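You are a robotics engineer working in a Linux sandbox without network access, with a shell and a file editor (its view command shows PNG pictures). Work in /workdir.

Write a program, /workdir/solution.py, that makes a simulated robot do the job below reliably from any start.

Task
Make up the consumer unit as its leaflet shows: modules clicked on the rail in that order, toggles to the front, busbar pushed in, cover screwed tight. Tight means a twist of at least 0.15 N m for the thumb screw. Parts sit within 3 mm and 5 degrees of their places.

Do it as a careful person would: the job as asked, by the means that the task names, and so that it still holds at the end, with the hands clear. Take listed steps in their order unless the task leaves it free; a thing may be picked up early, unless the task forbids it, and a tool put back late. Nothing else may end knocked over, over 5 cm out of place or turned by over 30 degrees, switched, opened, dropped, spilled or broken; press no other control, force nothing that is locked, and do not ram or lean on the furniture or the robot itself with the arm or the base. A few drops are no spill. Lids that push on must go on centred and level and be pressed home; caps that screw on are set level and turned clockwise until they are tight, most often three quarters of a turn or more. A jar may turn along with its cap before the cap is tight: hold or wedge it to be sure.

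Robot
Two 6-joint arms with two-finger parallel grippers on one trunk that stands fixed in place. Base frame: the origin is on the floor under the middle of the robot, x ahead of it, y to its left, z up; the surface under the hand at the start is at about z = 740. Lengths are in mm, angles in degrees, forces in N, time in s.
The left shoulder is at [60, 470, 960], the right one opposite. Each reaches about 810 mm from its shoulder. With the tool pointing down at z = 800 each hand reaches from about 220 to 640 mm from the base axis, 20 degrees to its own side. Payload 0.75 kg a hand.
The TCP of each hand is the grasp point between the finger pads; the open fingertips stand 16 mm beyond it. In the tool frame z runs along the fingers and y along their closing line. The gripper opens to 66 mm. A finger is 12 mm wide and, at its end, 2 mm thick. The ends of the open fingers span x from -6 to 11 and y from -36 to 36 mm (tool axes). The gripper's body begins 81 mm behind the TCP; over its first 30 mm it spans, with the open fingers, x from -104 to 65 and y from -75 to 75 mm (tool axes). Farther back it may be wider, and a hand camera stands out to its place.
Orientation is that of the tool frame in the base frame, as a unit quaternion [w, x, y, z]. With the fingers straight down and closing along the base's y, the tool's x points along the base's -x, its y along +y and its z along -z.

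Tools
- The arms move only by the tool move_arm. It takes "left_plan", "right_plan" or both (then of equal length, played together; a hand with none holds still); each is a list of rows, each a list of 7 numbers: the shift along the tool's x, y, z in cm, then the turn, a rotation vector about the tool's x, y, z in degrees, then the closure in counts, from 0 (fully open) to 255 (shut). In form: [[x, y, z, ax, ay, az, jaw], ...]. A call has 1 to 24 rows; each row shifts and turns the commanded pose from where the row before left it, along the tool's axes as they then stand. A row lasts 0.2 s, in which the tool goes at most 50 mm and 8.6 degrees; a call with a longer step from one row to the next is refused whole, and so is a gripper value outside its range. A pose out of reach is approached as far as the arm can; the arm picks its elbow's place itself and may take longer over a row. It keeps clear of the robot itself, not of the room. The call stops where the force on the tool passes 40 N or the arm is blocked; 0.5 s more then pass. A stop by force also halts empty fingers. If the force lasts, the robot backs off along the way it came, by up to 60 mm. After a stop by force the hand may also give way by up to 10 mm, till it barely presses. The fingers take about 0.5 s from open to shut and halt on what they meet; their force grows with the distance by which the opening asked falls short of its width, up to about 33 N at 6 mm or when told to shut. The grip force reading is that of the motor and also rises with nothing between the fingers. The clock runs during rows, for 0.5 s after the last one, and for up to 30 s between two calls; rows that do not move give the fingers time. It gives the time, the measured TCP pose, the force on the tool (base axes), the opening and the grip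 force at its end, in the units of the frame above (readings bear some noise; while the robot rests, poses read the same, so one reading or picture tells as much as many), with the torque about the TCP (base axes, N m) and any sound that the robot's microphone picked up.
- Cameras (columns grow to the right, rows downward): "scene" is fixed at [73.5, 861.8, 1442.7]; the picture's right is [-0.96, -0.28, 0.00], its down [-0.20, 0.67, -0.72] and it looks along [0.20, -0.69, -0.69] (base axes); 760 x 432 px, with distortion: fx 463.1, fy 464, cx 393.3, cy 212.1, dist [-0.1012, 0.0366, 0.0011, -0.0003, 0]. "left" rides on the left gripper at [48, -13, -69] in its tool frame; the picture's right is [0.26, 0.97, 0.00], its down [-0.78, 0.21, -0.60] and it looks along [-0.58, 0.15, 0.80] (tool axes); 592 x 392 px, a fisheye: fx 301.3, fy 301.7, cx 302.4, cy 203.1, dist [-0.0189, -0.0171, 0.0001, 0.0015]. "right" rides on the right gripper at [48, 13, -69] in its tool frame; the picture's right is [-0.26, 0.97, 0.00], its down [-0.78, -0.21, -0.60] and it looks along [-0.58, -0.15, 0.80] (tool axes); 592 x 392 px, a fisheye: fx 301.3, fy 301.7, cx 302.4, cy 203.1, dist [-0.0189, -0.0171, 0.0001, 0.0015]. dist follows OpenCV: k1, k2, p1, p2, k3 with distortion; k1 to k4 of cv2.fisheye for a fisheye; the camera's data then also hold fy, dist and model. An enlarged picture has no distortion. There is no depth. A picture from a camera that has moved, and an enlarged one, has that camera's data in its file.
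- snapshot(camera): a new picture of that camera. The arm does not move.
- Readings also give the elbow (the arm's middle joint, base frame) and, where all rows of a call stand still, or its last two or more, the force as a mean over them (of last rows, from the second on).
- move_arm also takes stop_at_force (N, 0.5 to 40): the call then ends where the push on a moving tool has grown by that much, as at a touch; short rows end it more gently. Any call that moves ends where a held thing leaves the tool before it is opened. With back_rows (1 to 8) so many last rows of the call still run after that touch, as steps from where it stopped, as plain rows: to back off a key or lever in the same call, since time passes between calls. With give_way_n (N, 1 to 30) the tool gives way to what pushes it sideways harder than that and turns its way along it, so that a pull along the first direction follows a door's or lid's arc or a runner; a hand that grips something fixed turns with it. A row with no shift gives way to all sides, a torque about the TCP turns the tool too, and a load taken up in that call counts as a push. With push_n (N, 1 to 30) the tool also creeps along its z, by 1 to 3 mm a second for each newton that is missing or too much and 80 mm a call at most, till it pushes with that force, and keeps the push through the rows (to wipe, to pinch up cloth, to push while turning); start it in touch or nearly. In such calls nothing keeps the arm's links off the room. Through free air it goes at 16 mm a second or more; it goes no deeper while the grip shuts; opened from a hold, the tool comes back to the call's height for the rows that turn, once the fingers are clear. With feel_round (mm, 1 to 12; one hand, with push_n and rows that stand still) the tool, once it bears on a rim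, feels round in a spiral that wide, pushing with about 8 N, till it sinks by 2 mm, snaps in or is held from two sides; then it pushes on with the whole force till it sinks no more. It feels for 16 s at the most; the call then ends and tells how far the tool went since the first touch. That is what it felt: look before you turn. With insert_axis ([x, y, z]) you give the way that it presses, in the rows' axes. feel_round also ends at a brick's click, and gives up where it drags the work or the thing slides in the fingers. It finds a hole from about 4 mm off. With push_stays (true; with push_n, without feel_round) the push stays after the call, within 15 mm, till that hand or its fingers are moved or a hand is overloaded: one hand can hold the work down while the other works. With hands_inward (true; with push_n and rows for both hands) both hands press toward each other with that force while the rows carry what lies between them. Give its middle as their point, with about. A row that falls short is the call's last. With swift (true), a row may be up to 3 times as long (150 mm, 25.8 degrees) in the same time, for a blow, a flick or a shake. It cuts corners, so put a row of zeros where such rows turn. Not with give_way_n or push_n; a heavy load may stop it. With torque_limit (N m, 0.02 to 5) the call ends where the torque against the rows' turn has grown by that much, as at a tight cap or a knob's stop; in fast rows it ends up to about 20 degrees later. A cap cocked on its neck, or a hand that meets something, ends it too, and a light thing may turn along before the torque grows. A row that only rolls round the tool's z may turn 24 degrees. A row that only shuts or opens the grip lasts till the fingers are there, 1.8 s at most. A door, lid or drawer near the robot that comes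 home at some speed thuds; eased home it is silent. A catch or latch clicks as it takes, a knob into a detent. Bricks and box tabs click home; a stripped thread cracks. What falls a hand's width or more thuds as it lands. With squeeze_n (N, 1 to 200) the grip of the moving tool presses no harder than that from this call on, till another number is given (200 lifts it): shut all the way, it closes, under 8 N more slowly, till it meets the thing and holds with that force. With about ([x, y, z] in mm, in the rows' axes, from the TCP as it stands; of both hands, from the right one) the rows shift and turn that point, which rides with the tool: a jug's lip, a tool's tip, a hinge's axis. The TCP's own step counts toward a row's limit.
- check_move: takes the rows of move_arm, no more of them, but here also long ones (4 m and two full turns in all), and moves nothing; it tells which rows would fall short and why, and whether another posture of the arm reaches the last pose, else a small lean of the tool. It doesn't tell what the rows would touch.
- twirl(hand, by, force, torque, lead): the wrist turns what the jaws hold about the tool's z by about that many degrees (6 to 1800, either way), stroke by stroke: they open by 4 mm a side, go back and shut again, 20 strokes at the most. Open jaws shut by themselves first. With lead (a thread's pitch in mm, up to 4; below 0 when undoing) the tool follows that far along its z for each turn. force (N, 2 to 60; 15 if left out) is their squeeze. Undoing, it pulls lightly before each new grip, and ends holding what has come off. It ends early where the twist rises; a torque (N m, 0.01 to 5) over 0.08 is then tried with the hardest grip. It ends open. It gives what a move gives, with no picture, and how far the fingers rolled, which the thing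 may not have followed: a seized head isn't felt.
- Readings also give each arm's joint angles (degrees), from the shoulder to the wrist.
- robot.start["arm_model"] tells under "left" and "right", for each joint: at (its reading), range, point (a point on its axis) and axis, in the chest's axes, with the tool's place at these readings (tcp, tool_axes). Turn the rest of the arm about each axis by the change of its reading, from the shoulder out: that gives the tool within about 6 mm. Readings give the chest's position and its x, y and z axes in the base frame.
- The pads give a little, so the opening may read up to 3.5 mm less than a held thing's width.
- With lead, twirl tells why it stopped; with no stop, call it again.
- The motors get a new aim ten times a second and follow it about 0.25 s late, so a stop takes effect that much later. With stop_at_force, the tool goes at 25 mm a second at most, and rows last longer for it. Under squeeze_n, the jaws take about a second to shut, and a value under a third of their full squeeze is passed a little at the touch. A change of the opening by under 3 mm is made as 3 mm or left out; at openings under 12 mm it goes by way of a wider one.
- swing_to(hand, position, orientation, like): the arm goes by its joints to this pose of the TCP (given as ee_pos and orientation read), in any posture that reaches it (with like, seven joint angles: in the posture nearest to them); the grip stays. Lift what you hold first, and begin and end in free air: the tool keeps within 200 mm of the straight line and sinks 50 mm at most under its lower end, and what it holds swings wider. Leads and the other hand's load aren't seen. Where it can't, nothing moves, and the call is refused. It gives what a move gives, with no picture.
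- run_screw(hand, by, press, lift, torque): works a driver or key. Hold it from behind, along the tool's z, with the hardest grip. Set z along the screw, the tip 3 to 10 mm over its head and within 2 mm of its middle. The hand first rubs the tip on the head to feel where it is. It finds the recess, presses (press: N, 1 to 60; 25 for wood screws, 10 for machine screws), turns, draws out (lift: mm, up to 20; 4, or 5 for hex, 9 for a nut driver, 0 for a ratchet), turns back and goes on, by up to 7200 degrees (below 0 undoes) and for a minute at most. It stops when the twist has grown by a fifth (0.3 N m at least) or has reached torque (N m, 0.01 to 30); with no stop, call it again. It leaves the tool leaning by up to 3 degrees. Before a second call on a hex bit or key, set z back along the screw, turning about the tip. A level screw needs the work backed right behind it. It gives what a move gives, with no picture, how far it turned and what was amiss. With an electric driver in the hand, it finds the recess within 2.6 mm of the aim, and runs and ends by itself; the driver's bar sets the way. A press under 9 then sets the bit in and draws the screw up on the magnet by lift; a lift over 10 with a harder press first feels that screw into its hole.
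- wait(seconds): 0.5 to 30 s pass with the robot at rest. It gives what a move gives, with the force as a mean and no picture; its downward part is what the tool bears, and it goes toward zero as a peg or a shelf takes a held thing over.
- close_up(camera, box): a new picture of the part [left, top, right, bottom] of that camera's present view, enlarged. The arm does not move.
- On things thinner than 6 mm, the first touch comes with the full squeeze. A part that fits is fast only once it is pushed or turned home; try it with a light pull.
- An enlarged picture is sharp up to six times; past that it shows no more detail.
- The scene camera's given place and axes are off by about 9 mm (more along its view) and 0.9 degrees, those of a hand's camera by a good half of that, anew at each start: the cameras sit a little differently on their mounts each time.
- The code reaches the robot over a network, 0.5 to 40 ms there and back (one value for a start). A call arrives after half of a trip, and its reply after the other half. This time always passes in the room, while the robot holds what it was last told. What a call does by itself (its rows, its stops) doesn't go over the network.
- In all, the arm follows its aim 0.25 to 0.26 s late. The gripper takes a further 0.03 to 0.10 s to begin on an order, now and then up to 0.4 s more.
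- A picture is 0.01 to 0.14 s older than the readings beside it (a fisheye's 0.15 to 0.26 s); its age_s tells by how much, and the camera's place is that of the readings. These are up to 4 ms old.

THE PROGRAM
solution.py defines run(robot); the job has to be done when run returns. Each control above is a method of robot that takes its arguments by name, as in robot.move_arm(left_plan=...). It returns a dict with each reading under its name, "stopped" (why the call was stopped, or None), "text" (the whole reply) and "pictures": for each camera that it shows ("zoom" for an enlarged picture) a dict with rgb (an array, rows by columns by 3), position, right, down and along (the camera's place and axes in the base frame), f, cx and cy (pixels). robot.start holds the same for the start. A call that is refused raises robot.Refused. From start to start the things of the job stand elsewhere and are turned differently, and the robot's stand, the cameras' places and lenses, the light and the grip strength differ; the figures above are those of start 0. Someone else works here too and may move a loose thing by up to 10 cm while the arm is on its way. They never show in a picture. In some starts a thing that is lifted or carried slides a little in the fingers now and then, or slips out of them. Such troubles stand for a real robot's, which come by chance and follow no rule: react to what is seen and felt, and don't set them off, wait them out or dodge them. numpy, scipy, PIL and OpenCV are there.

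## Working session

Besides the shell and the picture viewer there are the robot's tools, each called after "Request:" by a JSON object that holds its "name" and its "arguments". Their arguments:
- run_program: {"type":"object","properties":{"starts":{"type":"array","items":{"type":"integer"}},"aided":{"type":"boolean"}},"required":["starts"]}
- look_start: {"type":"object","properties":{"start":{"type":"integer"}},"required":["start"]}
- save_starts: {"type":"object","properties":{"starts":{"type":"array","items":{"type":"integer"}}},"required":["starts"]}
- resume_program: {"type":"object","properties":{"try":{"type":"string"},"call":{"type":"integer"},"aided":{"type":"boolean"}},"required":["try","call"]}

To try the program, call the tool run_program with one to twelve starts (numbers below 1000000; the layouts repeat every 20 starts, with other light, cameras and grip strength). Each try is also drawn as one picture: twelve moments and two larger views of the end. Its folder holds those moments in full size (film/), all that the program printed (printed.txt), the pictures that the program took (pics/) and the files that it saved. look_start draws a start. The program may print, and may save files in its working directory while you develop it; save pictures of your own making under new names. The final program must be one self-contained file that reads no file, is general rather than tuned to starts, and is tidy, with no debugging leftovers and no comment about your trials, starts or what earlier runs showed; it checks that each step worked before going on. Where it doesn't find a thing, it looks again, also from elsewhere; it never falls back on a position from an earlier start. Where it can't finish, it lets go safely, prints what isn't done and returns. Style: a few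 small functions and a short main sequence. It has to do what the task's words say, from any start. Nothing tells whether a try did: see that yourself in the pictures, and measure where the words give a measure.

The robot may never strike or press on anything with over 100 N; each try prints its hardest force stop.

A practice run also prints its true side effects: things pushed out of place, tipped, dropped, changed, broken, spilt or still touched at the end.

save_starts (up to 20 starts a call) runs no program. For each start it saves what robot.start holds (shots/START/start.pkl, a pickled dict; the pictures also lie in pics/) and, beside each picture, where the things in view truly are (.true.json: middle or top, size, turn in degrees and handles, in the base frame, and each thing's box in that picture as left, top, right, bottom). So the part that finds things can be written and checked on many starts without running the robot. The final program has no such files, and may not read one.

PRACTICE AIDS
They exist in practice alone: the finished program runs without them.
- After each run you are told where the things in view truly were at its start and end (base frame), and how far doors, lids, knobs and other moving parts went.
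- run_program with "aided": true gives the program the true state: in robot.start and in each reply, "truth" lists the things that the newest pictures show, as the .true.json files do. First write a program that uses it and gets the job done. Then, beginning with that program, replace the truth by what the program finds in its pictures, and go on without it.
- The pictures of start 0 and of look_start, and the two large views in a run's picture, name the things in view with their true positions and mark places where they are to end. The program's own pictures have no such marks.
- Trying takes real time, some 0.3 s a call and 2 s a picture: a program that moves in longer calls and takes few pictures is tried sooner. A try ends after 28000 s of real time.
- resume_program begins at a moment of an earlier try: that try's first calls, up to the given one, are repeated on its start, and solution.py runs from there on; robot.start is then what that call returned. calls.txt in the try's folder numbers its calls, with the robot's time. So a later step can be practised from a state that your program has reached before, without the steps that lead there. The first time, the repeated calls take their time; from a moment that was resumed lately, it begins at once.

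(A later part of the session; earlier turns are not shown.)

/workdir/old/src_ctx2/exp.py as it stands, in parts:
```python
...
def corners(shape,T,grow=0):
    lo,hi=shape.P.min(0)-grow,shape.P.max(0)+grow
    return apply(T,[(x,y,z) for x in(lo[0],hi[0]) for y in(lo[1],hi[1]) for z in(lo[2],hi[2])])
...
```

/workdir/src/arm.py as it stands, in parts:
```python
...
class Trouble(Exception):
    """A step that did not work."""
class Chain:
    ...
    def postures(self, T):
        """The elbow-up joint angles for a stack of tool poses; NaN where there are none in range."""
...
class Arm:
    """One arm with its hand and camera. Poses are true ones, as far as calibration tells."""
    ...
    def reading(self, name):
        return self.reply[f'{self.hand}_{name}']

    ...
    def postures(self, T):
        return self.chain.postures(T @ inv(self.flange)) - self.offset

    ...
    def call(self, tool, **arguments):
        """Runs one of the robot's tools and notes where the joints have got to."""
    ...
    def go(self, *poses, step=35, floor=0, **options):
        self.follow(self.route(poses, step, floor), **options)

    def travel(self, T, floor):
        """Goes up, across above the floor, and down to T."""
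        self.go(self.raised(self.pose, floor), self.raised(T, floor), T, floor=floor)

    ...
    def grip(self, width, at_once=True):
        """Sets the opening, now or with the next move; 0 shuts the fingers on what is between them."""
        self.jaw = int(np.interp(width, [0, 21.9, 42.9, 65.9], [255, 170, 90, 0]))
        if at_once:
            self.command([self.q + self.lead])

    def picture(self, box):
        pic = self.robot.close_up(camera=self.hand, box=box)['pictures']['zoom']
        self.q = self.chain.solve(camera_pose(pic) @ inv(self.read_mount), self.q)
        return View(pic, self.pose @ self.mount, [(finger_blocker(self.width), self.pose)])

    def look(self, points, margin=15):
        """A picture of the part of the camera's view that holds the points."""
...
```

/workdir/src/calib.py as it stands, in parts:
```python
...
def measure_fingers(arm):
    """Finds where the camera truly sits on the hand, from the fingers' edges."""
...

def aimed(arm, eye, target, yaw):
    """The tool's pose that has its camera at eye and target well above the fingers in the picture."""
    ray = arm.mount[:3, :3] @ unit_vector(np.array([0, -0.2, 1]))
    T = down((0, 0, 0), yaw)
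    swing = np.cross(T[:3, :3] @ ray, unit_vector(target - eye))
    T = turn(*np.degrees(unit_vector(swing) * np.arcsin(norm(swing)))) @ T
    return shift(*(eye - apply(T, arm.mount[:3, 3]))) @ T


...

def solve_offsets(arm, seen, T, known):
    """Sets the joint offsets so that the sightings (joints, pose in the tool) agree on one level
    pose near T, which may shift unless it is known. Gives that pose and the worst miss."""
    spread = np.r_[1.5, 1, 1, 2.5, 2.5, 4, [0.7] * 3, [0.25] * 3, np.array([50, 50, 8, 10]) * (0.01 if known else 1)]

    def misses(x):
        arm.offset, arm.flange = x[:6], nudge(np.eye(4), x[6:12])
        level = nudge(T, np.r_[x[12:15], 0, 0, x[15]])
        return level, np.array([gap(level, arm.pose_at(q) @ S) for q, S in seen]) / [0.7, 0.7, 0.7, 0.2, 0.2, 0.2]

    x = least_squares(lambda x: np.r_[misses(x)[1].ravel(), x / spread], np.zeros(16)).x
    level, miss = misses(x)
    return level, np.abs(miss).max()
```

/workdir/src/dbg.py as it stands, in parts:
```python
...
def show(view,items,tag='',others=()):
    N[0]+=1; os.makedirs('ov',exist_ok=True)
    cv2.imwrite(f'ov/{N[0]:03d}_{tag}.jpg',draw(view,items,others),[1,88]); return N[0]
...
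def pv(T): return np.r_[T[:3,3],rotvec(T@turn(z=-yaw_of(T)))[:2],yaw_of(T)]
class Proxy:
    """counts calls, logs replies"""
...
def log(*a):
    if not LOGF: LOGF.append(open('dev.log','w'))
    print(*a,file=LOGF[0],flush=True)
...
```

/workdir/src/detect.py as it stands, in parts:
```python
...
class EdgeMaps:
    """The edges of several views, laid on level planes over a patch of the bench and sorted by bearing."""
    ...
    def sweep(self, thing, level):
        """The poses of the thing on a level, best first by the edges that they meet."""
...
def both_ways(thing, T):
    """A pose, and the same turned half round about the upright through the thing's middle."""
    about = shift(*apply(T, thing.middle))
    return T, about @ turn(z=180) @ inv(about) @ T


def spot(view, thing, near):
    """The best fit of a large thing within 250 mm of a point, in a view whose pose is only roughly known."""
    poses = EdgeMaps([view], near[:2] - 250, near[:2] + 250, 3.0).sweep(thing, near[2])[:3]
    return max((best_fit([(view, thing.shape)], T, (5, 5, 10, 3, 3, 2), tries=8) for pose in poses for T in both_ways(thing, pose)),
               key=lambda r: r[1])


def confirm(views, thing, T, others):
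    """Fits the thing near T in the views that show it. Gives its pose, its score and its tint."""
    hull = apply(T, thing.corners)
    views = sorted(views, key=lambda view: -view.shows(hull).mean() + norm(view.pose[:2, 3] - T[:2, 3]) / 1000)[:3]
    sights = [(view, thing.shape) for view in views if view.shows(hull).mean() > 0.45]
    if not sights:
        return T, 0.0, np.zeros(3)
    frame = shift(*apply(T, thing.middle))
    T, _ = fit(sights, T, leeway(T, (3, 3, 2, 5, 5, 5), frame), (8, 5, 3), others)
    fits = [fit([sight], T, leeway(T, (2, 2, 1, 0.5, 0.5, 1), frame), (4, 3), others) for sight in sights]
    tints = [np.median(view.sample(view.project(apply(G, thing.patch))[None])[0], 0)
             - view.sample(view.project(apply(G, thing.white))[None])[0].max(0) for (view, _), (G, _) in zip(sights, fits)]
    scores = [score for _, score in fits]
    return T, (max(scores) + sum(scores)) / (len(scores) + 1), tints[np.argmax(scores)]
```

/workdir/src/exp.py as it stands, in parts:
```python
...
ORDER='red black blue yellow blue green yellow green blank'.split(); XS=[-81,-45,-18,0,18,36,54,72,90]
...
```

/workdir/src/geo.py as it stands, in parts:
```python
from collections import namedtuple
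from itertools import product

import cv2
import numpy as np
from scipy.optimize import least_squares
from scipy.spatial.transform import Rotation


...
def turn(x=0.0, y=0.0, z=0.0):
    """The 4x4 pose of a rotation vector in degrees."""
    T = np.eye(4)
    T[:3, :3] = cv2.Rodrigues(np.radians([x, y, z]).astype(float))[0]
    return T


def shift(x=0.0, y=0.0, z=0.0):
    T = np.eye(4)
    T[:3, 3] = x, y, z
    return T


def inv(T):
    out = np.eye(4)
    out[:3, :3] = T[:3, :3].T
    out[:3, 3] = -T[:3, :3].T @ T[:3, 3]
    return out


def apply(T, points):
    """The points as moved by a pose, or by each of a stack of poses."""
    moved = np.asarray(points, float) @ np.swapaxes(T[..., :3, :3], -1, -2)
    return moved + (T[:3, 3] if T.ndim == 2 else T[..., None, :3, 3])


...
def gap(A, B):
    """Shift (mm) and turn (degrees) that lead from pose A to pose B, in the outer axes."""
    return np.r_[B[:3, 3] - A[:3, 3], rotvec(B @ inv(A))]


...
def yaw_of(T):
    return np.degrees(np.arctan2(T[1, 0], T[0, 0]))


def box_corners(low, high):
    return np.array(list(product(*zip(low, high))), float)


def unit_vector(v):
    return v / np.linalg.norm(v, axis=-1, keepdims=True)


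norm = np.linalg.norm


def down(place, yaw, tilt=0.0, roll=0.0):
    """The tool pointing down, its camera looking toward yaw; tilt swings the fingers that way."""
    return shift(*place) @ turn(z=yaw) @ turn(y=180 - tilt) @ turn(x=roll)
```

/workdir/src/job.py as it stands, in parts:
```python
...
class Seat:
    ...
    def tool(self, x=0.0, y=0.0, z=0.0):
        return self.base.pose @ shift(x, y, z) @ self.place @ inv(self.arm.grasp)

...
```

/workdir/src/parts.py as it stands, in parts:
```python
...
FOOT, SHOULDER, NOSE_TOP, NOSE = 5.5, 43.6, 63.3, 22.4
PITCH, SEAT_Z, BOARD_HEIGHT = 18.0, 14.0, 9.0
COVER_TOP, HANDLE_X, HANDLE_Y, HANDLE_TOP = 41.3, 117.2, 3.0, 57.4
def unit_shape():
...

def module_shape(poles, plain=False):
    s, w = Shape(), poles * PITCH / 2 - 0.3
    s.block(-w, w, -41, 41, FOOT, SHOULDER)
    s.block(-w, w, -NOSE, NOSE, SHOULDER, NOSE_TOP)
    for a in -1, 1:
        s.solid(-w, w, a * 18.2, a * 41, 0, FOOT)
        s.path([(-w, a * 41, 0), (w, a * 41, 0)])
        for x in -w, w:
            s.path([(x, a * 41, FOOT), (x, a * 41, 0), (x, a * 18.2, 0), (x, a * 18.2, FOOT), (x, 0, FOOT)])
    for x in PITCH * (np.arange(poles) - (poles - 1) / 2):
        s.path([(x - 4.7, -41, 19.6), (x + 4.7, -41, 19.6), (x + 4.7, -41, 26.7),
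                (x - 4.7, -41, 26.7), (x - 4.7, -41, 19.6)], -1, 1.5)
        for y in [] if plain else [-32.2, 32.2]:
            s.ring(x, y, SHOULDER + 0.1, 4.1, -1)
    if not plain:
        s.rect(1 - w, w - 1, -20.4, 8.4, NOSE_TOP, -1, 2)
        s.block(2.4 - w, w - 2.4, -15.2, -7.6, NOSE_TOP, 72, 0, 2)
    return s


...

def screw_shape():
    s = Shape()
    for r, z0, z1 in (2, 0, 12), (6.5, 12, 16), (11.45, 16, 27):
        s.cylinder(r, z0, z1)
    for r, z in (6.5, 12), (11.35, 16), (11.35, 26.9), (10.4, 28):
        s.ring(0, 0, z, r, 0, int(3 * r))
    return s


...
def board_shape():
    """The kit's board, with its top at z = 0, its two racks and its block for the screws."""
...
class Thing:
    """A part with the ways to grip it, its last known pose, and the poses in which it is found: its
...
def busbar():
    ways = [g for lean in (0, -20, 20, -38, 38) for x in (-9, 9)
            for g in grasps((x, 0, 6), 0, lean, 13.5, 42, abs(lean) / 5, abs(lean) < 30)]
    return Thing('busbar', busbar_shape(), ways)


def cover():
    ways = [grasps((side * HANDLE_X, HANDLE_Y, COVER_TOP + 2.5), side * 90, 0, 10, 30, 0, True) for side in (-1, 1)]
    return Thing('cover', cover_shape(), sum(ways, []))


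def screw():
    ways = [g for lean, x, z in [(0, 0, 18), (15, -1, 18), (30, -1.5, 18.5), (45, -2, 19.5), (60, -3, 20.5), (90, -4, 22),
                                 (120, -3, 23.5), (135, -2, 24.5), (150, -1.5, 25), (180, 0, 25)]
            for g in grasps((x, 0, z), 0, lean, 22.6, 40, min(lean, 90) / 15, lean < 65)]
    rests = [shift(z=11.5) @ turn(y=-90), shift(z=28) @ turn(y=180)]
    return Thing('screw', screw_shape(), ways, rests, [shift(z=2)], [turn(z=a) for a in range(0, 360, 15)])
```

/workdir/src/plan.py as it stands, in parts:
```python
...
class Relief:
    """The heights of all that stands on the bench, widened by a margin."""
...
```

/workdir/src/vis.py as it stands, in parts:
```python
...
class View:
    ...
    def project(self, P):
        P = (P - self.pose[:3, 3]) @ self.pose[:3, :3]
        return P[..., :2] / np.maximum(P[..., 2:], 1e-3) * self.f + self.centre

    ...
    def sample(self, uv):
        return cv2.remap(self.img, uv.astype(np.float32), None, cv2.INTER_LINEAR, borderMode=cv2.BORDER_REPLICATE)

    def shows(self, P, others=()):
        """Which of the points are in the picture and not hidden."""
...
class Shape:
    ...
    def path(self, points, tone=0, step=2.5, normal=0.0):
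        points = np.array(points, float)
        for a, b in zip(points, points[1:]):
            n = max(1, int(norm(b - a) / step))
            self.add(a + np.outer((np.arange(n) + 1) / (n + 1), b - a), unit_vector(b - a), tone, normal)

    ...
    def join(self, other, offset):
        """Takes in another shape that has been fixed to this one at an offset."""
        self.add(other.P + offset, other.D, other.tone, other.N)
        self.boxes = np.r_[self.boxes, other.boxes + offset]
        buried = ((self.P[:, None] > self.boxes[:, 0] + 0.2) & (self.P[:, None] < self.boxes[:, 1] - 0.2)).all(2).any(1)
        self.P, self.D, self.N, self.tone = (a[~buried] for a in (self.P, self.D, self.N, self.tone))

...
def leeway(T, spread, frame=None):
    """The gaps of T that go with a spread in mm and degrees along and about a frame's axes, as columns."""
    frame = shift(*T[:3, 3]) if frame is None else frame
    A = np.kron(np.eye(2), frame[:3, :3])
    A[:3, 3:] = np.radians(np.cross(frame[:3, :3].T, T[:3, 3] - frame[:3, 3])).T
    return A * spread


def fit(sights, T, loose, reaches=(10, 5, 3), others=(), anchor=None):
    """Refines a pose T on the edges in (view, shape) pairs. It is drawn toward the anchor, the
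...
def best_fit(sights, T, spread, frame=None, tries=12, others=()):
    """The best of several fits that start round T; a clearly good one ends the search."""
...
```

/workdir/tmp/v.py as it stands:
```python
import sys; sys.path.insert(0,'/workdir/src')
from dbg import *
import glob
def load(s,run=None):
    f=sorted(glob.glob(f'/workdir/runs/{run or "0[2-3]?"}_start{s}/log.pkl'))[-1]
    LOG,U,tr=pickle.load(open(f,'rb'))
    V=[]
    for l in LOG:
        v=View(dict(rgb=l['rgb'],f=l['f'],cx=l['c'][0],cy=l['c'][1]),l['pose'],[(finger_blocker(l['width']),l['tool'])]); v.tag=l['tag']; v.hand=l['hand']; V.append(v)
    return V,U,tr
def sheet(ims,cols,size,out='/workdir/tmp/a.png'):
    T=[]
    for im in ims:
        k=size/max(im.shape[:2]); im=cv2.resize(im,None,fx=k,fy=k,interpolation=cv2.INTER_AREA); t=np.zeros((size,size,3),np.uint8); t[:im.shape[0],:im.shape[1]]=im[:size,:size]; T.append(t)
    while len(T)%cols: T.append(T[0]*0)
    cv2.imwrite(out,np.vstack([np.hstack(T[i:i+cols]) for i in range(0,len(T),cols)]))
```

```bash
cd /workdir; mkdir -p old/src_ctx4a; cp src/*.py old/src_ctx4a/; python3 - <<'E'
def sub(f,a,b):
    s=open(f).read(); assert s.count(a)==1,(f,a,s.count(a)); open(f,'w').write(s.replace(a,b))
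sub('src/geo.py','from itertools import product','from functools import lru_cache\nfrom itertools import islice, product')
sub('src/geo.py','''norm = np.linalg.norm

''','''def swing(a, b):
    """The shortest turn that takes one unit vector to another."""
    axis = np.cross(a, b)
    return turn(*np.degrees(axis / (norm(axis) + 1e-12) * np.arctan2(norm(axis), np.dot(a, b))))

''')
sub('src/geo.py','''from scipy.spatial.transform import Rotation
''','''from scipy.spatial.transform import Rotation
'''.replace('from scipy.spatial','from scipy.spatial'))
sub('src/geo.py','import numpy as np\n','import numpy as np\nfrom numpy.linalg import norm\n')
sub('src/parts.py','def module_shape(','@lru_cache\ndef module_shape(')
sub('src/parts.py','def screw_shape(','@lru_cache\ndef screw_shape(')
sub('src/parts.py','PITCH, SEAT_Z, BOARD_HEIGHT = 18.0, 14.0, 9.0','PITCH, SEAT_Z, TABLE, BOARD_HEIGHT = 18.0, 14.0, 740.0, 9.0')
sub('src/arm.py','''    def picture(self, box):''','''    def roll(self, degrees, **options):
        """Turns the last joint alone, clockwise as seen along the fingers. Gives the twist at the end."""
        n = int(abs(degrees) / 24) + 1
        rows = [[0, 0, 0, 0, 0, float(degrees) / n, self.jaw]] * n + [[0, 0, 0, 0, 0, 0, self.jaw]] * 2
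        self.lead[5] += degrees * (self.chain.axes[5] @ self.chain.tool[:3, 2])
        self.call('move_arm', **{self.hand + '_plan': rows}, **options)
        if self.reply['stopped']:
            self.lead = np.zeros(6)
        return -self.pose[:3, 2] @ self.reading('ft_torque')

    def picture(self, box):''')
s=open('src/calib.py').read()
a=s.index('def aimed('); b=s.index('def solve_offsets(')
s=s[:a]+'''def outlooks(arm, target, height, rng):
    """Random tool poses, with their joint angles, that see the target from about that height, clear of the fingers."""
    ray = arm.mount[:3, :3] @ unit_vector(np.array([0, -0.33, 1]))
    for far in np.linspace(0, 1, 1500):
        eye = target + rng.uniform(-1, 1, 3) * [110 + 100 * far, 90 + 600 * far, 35 + 50 * far] + [0, 0, height + 50 * far]
        T = down((0, 0, 0), rng.uniform(-110, 110))
        T = swing(T[:3, :3] @ ray, unit_vector(target - eye)) @ T
        T[:3, 3] = eye - apply(T, arm.mount[:3, 3])
        near = norm(T[:3, 3] - 200 * T[:3, 2] - arm.chain.points[1]) < 575
        q = arm.postures(T) if near and T[2, 2] < 0.6 * far - 0.8 and 240 < T[0, 3] < 480 else np.zeros(6)
        if q[2] > 35 and q[4] > 25 and abs(q[3]) < 70 and abs(q[5]) < 110:
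            yield T, q


def varied_outlooks(arm, target, rng):
    """Five outlooks with postures as unlike as can be, in an order of short ways."""
    found = list(islice(outlooks(arm, target, 290, rng), 30))
    chosen = found[:1]
    while len(chosen) < min(5, len(found)):
        chosen.append(max(found, key=lambda a: min(norm((a[1] - b[1]) * [1, 1, 1, 1, 1, 0.6]) for b in chosen)))
    return [T for T, q in sorted(chosen, key=lambda a: a[1][5] * np.sign(-arm.q[5]))]


def overview(arm, target, rng):
    """Goes to a handy outlook and takes a wide picture of the target; gives a list that is empty where there is none."""
    found = list(islice(outlooks(arm, target, 360, rng), 12))
    if found:
        arm.go(min(found, key=lambda a: norm(a[1] - arm.q) + 0.5 * norm((a[0] @ arm.mount)[:2, 3] - target[:2]))[0])
    return [arm.picture([130, 0, 470, 260]) for _ in found[:1]]


'''+s[b:]
open('src/calib.py','w').write(s)
s=open('src/detect.py').read()
s=s[:s.index('def confirm(')]+'''def confirm(views, thing, T, others):
    """Fits the thing near T in the views that show it. Gives its pose and its score."""
    hull = apply(T, thing.corners)
    views = sorted(views, key=lambda view: norm(view.pose[:2, 3] - T[:2, 3]) / 1000 - view.shows(hull).mean())[:3]
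    sights = [(view, thing.shape) for view in views if view.shows(hull).mean() > 0.45]
    if not sights:
        return T, 0.0, None
    frame = shift(*apply(T, thing.middle))
    T, _ = fit(sights, T, leeway(T, (3, 3, 2, 5, 5, 5), frame), (8, 5, 3), others)
    fits = [fit([sight], T, leeway(T, (2, 2, 1, 0.5, 0.5, 1), frame), (4, 3), others) for sight in sights]
    scores = [score for _, score in fits]
    best = np.argmax(scores)
    return T, (max(scores) + sum(scores)) / (len(scores) + 1), name_of(sights[best][0], thing, fits[best][0])


TINTS = {'red': (-0.1, -0.8, -0.85), 'black': (-0.85, -0.85, -0.85), 'blue': (-1.0, -0.65, -0.2),
         'yellow': (0.1, -0.1, -1.05), 'green': (-0.8, -0.25, -0.75), 'blank': (0, 0, 0)}


def name_of(view, thing, T):
    """What a thing of this shape at T is; modules are told apart by their toggles' tint against their bodies."""
    if thing.name not in TINTS:
        return thing.name
    half, _, top = thing.corners[-1]
    x = (half - 4) * unit_vector(apply(inv(T), view.pose[:3, 3]))[0]
    toggle, body = (view.sample(view.project(apply(T, [[(x, y + s, z - 4) for s in (-1, 0, 1)]])))[0].mean(0)
                    for y, z in ((-11.4, top), (15.5, NOSE_TOP)))
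    name_of.tint = toggle - body  # dev
    misses = toggle - body - np.array(list(TINTS.values()))
    return list(TINTS)[norm(misses - 0.7 * misses.mean(1, keepdims=True), axis=1).argmin()]


def overlaps(thing, T, others):
    """Whether the thing at T would stand in the room of one of the others."""
    core = apply(T, thing.middle + np.r_[0.6 * (thing.corners - thing.middle), [[0, 0, 0]]])
    return any(((P > other.corners[0] - 1) & (P < other.corners[-1] + 1)).all(1).any()
               for other in others for P in [apply(inv(other.pose), core)])


def rested(thing, T, board):
    """The pose with the thing set on the board or the table, and set level if it nearly is."""
    def ground(P):
        return board.pose[2, 3] - BOARD_HEIGHT * (np.abs(apply(inv(board.pose), P)) > board.corners[-1] + 3)[..., :2].any(-1)

    middle = shift(*apply(T, thing.middle))
    for rest in *thing.rests, *thing.stands:
        up = (T @ inv(rest))[:3, 2]
        if up[2] > np.cos(np.radians(20 if thing.name == 'screw' else 5)):
            T = middle @ swing(up, [0, 0, 1]) @ inv(middle) @ T
            return shift(z=ground(middle[:3, 3]) - (T @ inv(rest))[2, 3]) @ T
    P = apply(T, thing.shape.P)
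    return shift(z=(ground(P) - P[:, 2]).max()) @ T
'''
open('src/detect.py','w').write(s)
E
cat > src/bench.py <<'E'
from plan import *
import dbg  # dev


# ---------------------------------------------------------------- what is known of the bench

class Bench:
    """The two arms, and the things with the places where they were last seen."""
    PARKED = {'left': down((280, 520, 1050), 0), 'right': down((280, -380, 1050), 0)}
    SIGHTS = [(-300, 10), (-170, 50), (-20, 130), (120, 120), (200, 0), (270, 110), (340, -20), (420, 80)]     # from the unit

    def __init__(self, robot, loose):
        self.arms = self.left, self.right = Arm(robot, 'left'), Arm(robot, 'right')
        self.board, self.unit, self.loose = Thing('board', board_shape()), Thing('unit', unit_shape()), loose
        self.level, self.working, self.calibrated, self.rng = TABLE + BOARD_HEIGHT, None, [], np.random.default_rng(0)

    def things(self, but=None):
        for arm in self.arms:
            if arm.load:
                arm.load.pose = arm.pose @ arm.grasp
        return [t for t in (self.unit, *self.loose) if t is not but and t.pose is not None]

    def blockers(self, but):
        return [(t.shape, t.pose) for t in self.things(but)]

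    def relief(self, but):
        return Relief(self.board, self.things(but))

    def pick(self, name):
        """The loose thing of that name; of two alike, the one farther back."""
        alike = [t for t in self.things() if t.name == name]
        if not alike:
            raise Trouble(f'no {name} part was found')
        return max(alike, key=lambda t: t.pose[:3, 3] @ self.board.pose[:3, 1])

    def fitted(self, thing, place):
        """From now on the thing is part of the unit."""
        self.loose.remove(thing)
        self.unit.shape.join(thing.shape, place[:3, 3])

    def use(self, arm):
        """Gets the other arm out of this one's way, and calibrates this one the first time."""
        other = self.right if arm is self.left else self.left
        if self.working is not arm:
            other.travel(self.PARKED[other.hand], 880)
        self.working = arm
        if arm not in self.calibrated:
            self.calibrate(arm)
            self.calibrated.append(arm)

    def find_unit(self, arm):
        """Looks along the bench till the unit shows."""
        for y in 240, 120, 380, 0, 500, 240, -100:
            target = np.array([370, y, self.level])
            for view in overview(arm, target, self.rng):
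                T, score = spot(view, self.unit, target)
                dbg.log('spot', y, '%.2f' % score, dbg.pv(T), dbg.keep('first', arm, view))  # dev
                if score > 0.8:
                    return shift(*T[:2, 3], self.level) @ turn(z=yaw_of(T))
        raise Trouble('the unit was not found')

    def calibrate(self, arm):
        """Finds the camera's mount and the joints' offsets by looking at the fingers and the unit."""
        unit, known = self.unit, bool(self.calibrated)
        for _ in range(3):
            if measure_fingers(arm) > 0.8:
                break
            arm.go(shift(z=15) @ arm.pose @ turn(z=40))
        for _ in range(3):
            unit.pose, seen, worst = unit.pose if known else self.find_unit(arm), [], np.inf
            for pose in varied_outlooks(arm, unit.pose[:3, 3], self.rng):
                arm.go(pose)
                view = arm.look(apply(unit.pose, unit.corners), 25 if len(seen) < 2 else 12)
                T, score = best_fit([(view, unit.shape)], unit.pose, (12, 12, 8, 2, 2, 3), tries=20)
                T, score = (T, score) if score > 0.82 else spot(view, unit, unit.pose[:3, 3])
                dbg.log('cal', arm.hand, arm.q.round(), 'score %.2f' % score, gap(unit.pose, T), dbg.keep('cal', arm, view))  # dev
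                if score > 0.78:
                    seen.append((arm.q - arm.PLAY * arm.side, inv(arm.pose) @ T))
                    unit.pose, worst = solve_offsets(arm, seen, unit.pose, known)
            dbg.log('offsets', arm.offset, 'flange', gap(np.eye(4), arm.flange), 'worst %.1f' % worst, 'unit', dbg.pv(unit.pose))  # dev
            if len(seen) >= 4 and worst < 5:
                self.level = unit.pose[2, 3]
                return
            known = False
        raise Trouble(f'the {arm.hand} arm could not be calibrated')

    def survey(self):
        """Finds all things afresh; while any is missing, looks again from elsewhere."""
        views, before = [], self.blockers(None)
        for again in range(3):
            for arm in sorted(self.arms, key=lambda arm: arm is not self.working):
                targets = apply(self.unit.pose, np.c_[self.SIGHTS + again * self.rng.uniform(-40, 40, (8, 2)), np.zeros(8)])
                for target in targets[(targets[:, 1] > 40) == (arm is self.left)][::1 if arm is self.left else -1]:
                    self.use(arm)
                    arm.grip(66, at_once=False)
                    views += overview(arm, target, self.rng)
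                    dbg.keep('s', arm, views[-1])  # dev
            self.search(views, before)
            if all(t.pose is not None for t in self.loose):
                return

    def search(self, views, before):
        """Places the things where the views show them. Their former poses are among those tried."""
        area = apply(self.unit.pose, box_corners((-540, -200, 0), (540, 230, 0)))[:, :2]
        if self.board.pose is None:
            self.find_board(views, area)
        maps, fits = EdgeMaps(views, area.min(0), area.max(0), 2.0), {}
        for thing in self.loose:
            thing.pose = None
        for thing in self.unit, *self.loose:
            if thing.shape not in fits:
                swept = (T for T in maps.sweep(thing, self.level) if not overlaps(thing, T, self.things(thing)))
                poses = [T for pose in islice(swept, 4 + sum(t.shape is thing.shape for t in self.loose)) for T in both_ways(thing, pose)]
                poses += [T for shape, T in before if shape is thing.shape]
                fits[thing.shape] = sorted((confirm(views, thing, T, self.blockers(thing)) for T in poses), key=lambda r: -r[1])
            for T, score, name in fits[thing.shape]:
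                if score > 0.7 and name == thing.name and not overlaps(thing, T, [t for t in self.things(self.unit) if t is not thing]):
                    thing.pose = T if thing is not self.unit and overlaps(thing, T, [self.unit]) else rested(thing, T, self.board)
                    dbg.log('found', thing.name, '%.2f' % score, dbg.pv(thing.pose))  # dev
                    break

    def find_board(self, views, area):
        poses = EdgeMaps(views, area.min(0), area.max(0), 5.0).sweep(self.board, self.level)[:3]
        poses = [T for pose in poses for T in both_ways(self.board, pose) if T[:3, 0] @ self.unit.pose[:3, 0] > 0.7]
        sights = [(view, self.board.shape) for view in views]
        fits = [fit(sights, T, leeway(T, (8, 8, 0.01, 0.01, 0.01, 1)), (12, 8, 5), self.blockers(None))
                for T in (*poses, self.unit.pose @ shift(y=30))]
        dbg.log('board', [(round(s, 2), dbg.pv(inv(self.unit.pose) @ T)[[0, 1, 5]]) for T, s in fits])  # dev
        self.board.pose = max(fits, key=lambda r: r[1])[0]

    def refind(self, view, thing, spread):
        """Corrects a thing's pose by a picture."""
        T, score = track(view, thing, thing.pose, spread, (4, 4, 1, 1, 1, 3), None, self.blockers(thing))
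        dbg.log('  refind', thing.name, '%.2f' % score, gap(thing.pose, T), dbg.show(view, [(thing.shape, T)], thing.name, self.blockers(thing)))  # dev
        if score < 0.55 or name_of(view, thing, T) != thing.name:
            raise Trouble(f'the {thing.name} part is not where it was')
        thing.pose = T

    def check_load(self, arm, view, spread):
        """Finds how the load sits in the fingers."""
        thing, frame = arm.load, arm.pose @ shift(z=10)
        T, score = track(view, thing, arm.pose @ arm.grasp, spread, (3, 1, 3, 2, 6, 2), frame, self.blockers(thing))
        dbg.log('  held', thing.name, '%.2f' % score, gap(arm.grasp, inv(arm.pose) @ T), 'w', arm.width, dbg.show(view, [(thing.shape, T)], 'held', self.blockers(thing)))  # dev
        if score < 0.45:
            raise Trouble(f'the {thing.name} part has slid in the fingers')
        arm.grasp = inv(arm.pose) @ T


def track(view, thing, T, spread, widening, frame, others):
    """The best fit near T or, where that is poor, in a wider range."""
    sights = [(view, thing.shape)]
    near = best_fit(sights, T, spread, frame, 12, others)
    if near[1] > 0.72:
        return near
    far = best_fit(sights, T, np.multiply(spread, widening), frame, 40, others)
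    return far if far[1] > near[1] + 0.05 else near
E
cat >> src/dbg.py <<'E'
KEPT=[]
def keep(tag,a,v):
    KEPT.append(dict(tag=tag,hand=a.hand,pose=v.pose,tool=a.pose,width=a.width,rgb=v.rgb,f=v.f,c=v.centre)); return len(KEPT)
E
cat > solution.py <<'E'
import sys; sys.path.insert(0,'/workdir/src')
from exp import *
def run(robot):
    robot=Proxy(robot); b=Bench(robot,[cover(),*map(module,ORDER),busbar(),screw(),screw()]); L,R=b.arms
    try:
        b.use(L)
        L.go(down(apply(b.unit.pose,[50,110,290]),0,30),rest=1); keep('leaf',L,L.picture([140,0,470,260]))
        b.survey(); log('t',R.reply['t'],time.process_time())
    finally: pickle.dump((KEPT,b.unit.pose,robot.start['truth']),open('log.pkl','wb'))
E
cat > tmp/d4.py <<'E'
from v import *
from exp import *
class R: pass
def judge(b,tr,C):
    cent=np.array([apply(C,t['centre']) for t in tr]); out=[]
    for th in b.loose:
        if th.pose is None: out.append(th.name+':MISSING'); continue
        d=norm((cent-apply(th.pose,th.middle))[:,:2],axis=1); k=d.argmin(); t=tr[k]
        dy=(yaw_of(inv(C)@th.pose)-t['yaw']+180)%360-180
        if th.name not in t['name'] or d[k]>8 or (abs(dy)>5 and th.name!='screw') or t['tilt']: out.append('%s/%s d%.0f dz%.0f yaw%.0f up%s tilt%s'%(th.name,t['name'],d[k],apply(th.pose,th.middle)[2]-cent[k,2],dy,th.pose[2,:3].round(2),t['tilt']))
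    t=[t for t in tr if 'kit board' in t['name']][0]; out.append('board %s'%gap(C@shift(*t['centre'])@turn(z=t['yaw']),b.board.pose)[[0,1,5]].round(1))
    return out
if __name__=='__main__':
  for s in map(int,sys.argv[1:]):
    V,U,tr=load(s); u=[t for t in tr if t['name']=='consumer unit'][0]; U0=shift(*u['centre'][:2],749)@turn(z=u['yaw']); C=U@inv(U0)
    r=R(); r.start=pickle.load(open(f'/workdir/shots/{s}/start.pkl','rb'))
    b=Bench(r,[cover(),*map(module,ORDER),busbar(),screw(),screw()]); b.unit.pose=U; b.level=U[2,3]
    t=time.time(); log('start',s); b.search([v for v in V if v.tag[0]=='s'],b.blockers(None)); print(s,'%.0fs'%(time.time()-t),judge(b,tr,C))
E
cd tmp && python3 d4.py 0 3 13; cat dev.log | cut -c1-200 | head -16; cd ..; python3 - <<'E'
import sys; sys.path.insert(0,'/workdir/src')
from exp import *
class R: pass
rng=np.random.default_rng(0)
for s in 15,16,9:
    r=R(); r.start=pickle.load(open(f'/workdir/shots/{s}/start.pkl','rb'))
    L,Rr=Arm(r,'left'),Arm(r,'right')
    U={15:shift(300,360,749),16:shift(290,117,749),9:shift(398,268,749)}[s]@turn(z=-90)
    for a in L,Rr: print(s,a.hand,[a.postures(T).round().astype(int).tolist() for T in varied_outlooks(a,U[:3,3],rng)])
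    print([len(list(islice(outlooks(L if tg[1]>40 else Rr,tg,360,rng),12))) for u,v in Bench.SIGHTS for tg in [apply(U,[u,v,0])]])
print(L.chain.axes[5]@L.chain.tool[:3,2])
E
```

```text
0 15s ['green:MISSING', 'blank/green breaker d2 dz-4 yaw-0 up[0. 0. 1.] tilt0', 'screw/thumb screw d1 dz1 yaw-6 up[1. 0. 0.] tilt90', 'board [ 0.1 -0.8 -0.1]']
3 14s ['green:MISSING', 'blank/blank module d1 dz-0 yaw-180 up[-0. -0.  1.] tilt0', 'board [ 0.7  0.8 -0.2]']
13 13s ['red/red main switch d3 dz1 yaw-0 up[ 0.99 -0.02  0.13] tilt79', 'blank/blank module d3 dz-0 yaw180 up[0. 0. 1.] tilt0', 'board [ 0.8  1.3 -0.3]']
start 0
board [(np.float64(0.61), array([ 0.54, 30.22, -0.16])), (np.float64(0.49), array([-101.68,   31.04,   -0.22])), (np.float64(0.5), array([-63.87,  29.32,   0.09])), (np.float64(0.62), array([ 0.24, 30
found unit 0.95 [302.56 163.06 747.95  -0.     0.   -91.01]
found cover 0.91 [319.87 446.59 747.95   0.     0.   -91.35]
found red 0.82 [405.29 -30.91 747.95  -0.     0.   -89.79]
found black 0.91 [269.66 -78.5  747.95  -0.    -0.   -90.86]
found blue 0.85 [ 266.95 -188.7   747.95    0.     -0.    -91.08]
found yellow 0.87 [ 400.44 -236.11  747.95   -0.      0.    -91.19]
found blue 0.82 [ 402.82 -140.98  747.95   -0.     -0.    -90.9 ]
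found green 0.88 [403.7  -90.43 747.95   0.    -0.   -91.24]
found yellow 0.83 [270.83 -18.36 747.95  -0.    -0.   -91.07]
found blank 0.92 [ 268.09 -139.08  747.95   -0.     -0.    -91.23]
found busbar 0.94 [449.38 189.46 747.95   0.    -0.   -91.59]
found screw 0.84 [ 448.77   82.93  749.95   -0.     -0.   -133.83]
found screw 0.84 [ 464.18   19.25  759.45  -71.69   54.46 -130.17]
start 3
15 left [[43, 11, 108, -16, 85, -61], [7, -5, 123, 11, 75, -31], [-10, 8, 107, 26, 92, 37], [33, -20, 127, 1, 74, 45], [-7, -35, 150, 32, 55, 72]]
15 right [[65, 32, 75, 47, 28, 91], [66, 30, 49, 21, 72, 30], [48, 37, 71, 64, 59, 5], [63, 20, 80, 18, 48, -44], [35, 38, 53, 43, 82, -80]]
[12, 12, 12, 12, 12, 12, 12, 12]
16 left [[25, 7, 105, 38, 70, 107], [67, 27, 69, -4, 92, 90], [61, 4, 107, 1, 62, 55], [37, 40, 49, 24, 115, 21], [61, 10, 101, -7, 70, -40]]
16 right [[56, 39, 55, 26, 73, 98], [68, 20, 95, 11, 34, 92], [60, 14, 106, 41, 30, 59], [52, 41, 60, 34, 73, 42], [66, 34, 59, 3, 79, -28]]
[12, 12, 12, 12, 12, 12, 12, 12]
9 left [[28, -4, 120, 11, 50, 99], [19, 37, 61, 18, 101, 87], [15, 12, 101, 18, 76, 1], [36, 33, 59, -9, 110, -43], [40, -8, 121, -14, 60, -45]]
9 right [[59, 39, 52, 21, 51, 102], [39, 17, 89, 63, 54, 50], [34, 40, 64, 57, 75, -13], [66, 27, 67, -2, 57, -24], [37, -3, 98, 35, 66, -42]]
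[12, 12, 12, 12, 12, 12, 12, 12]
-0.9999996772700663
```

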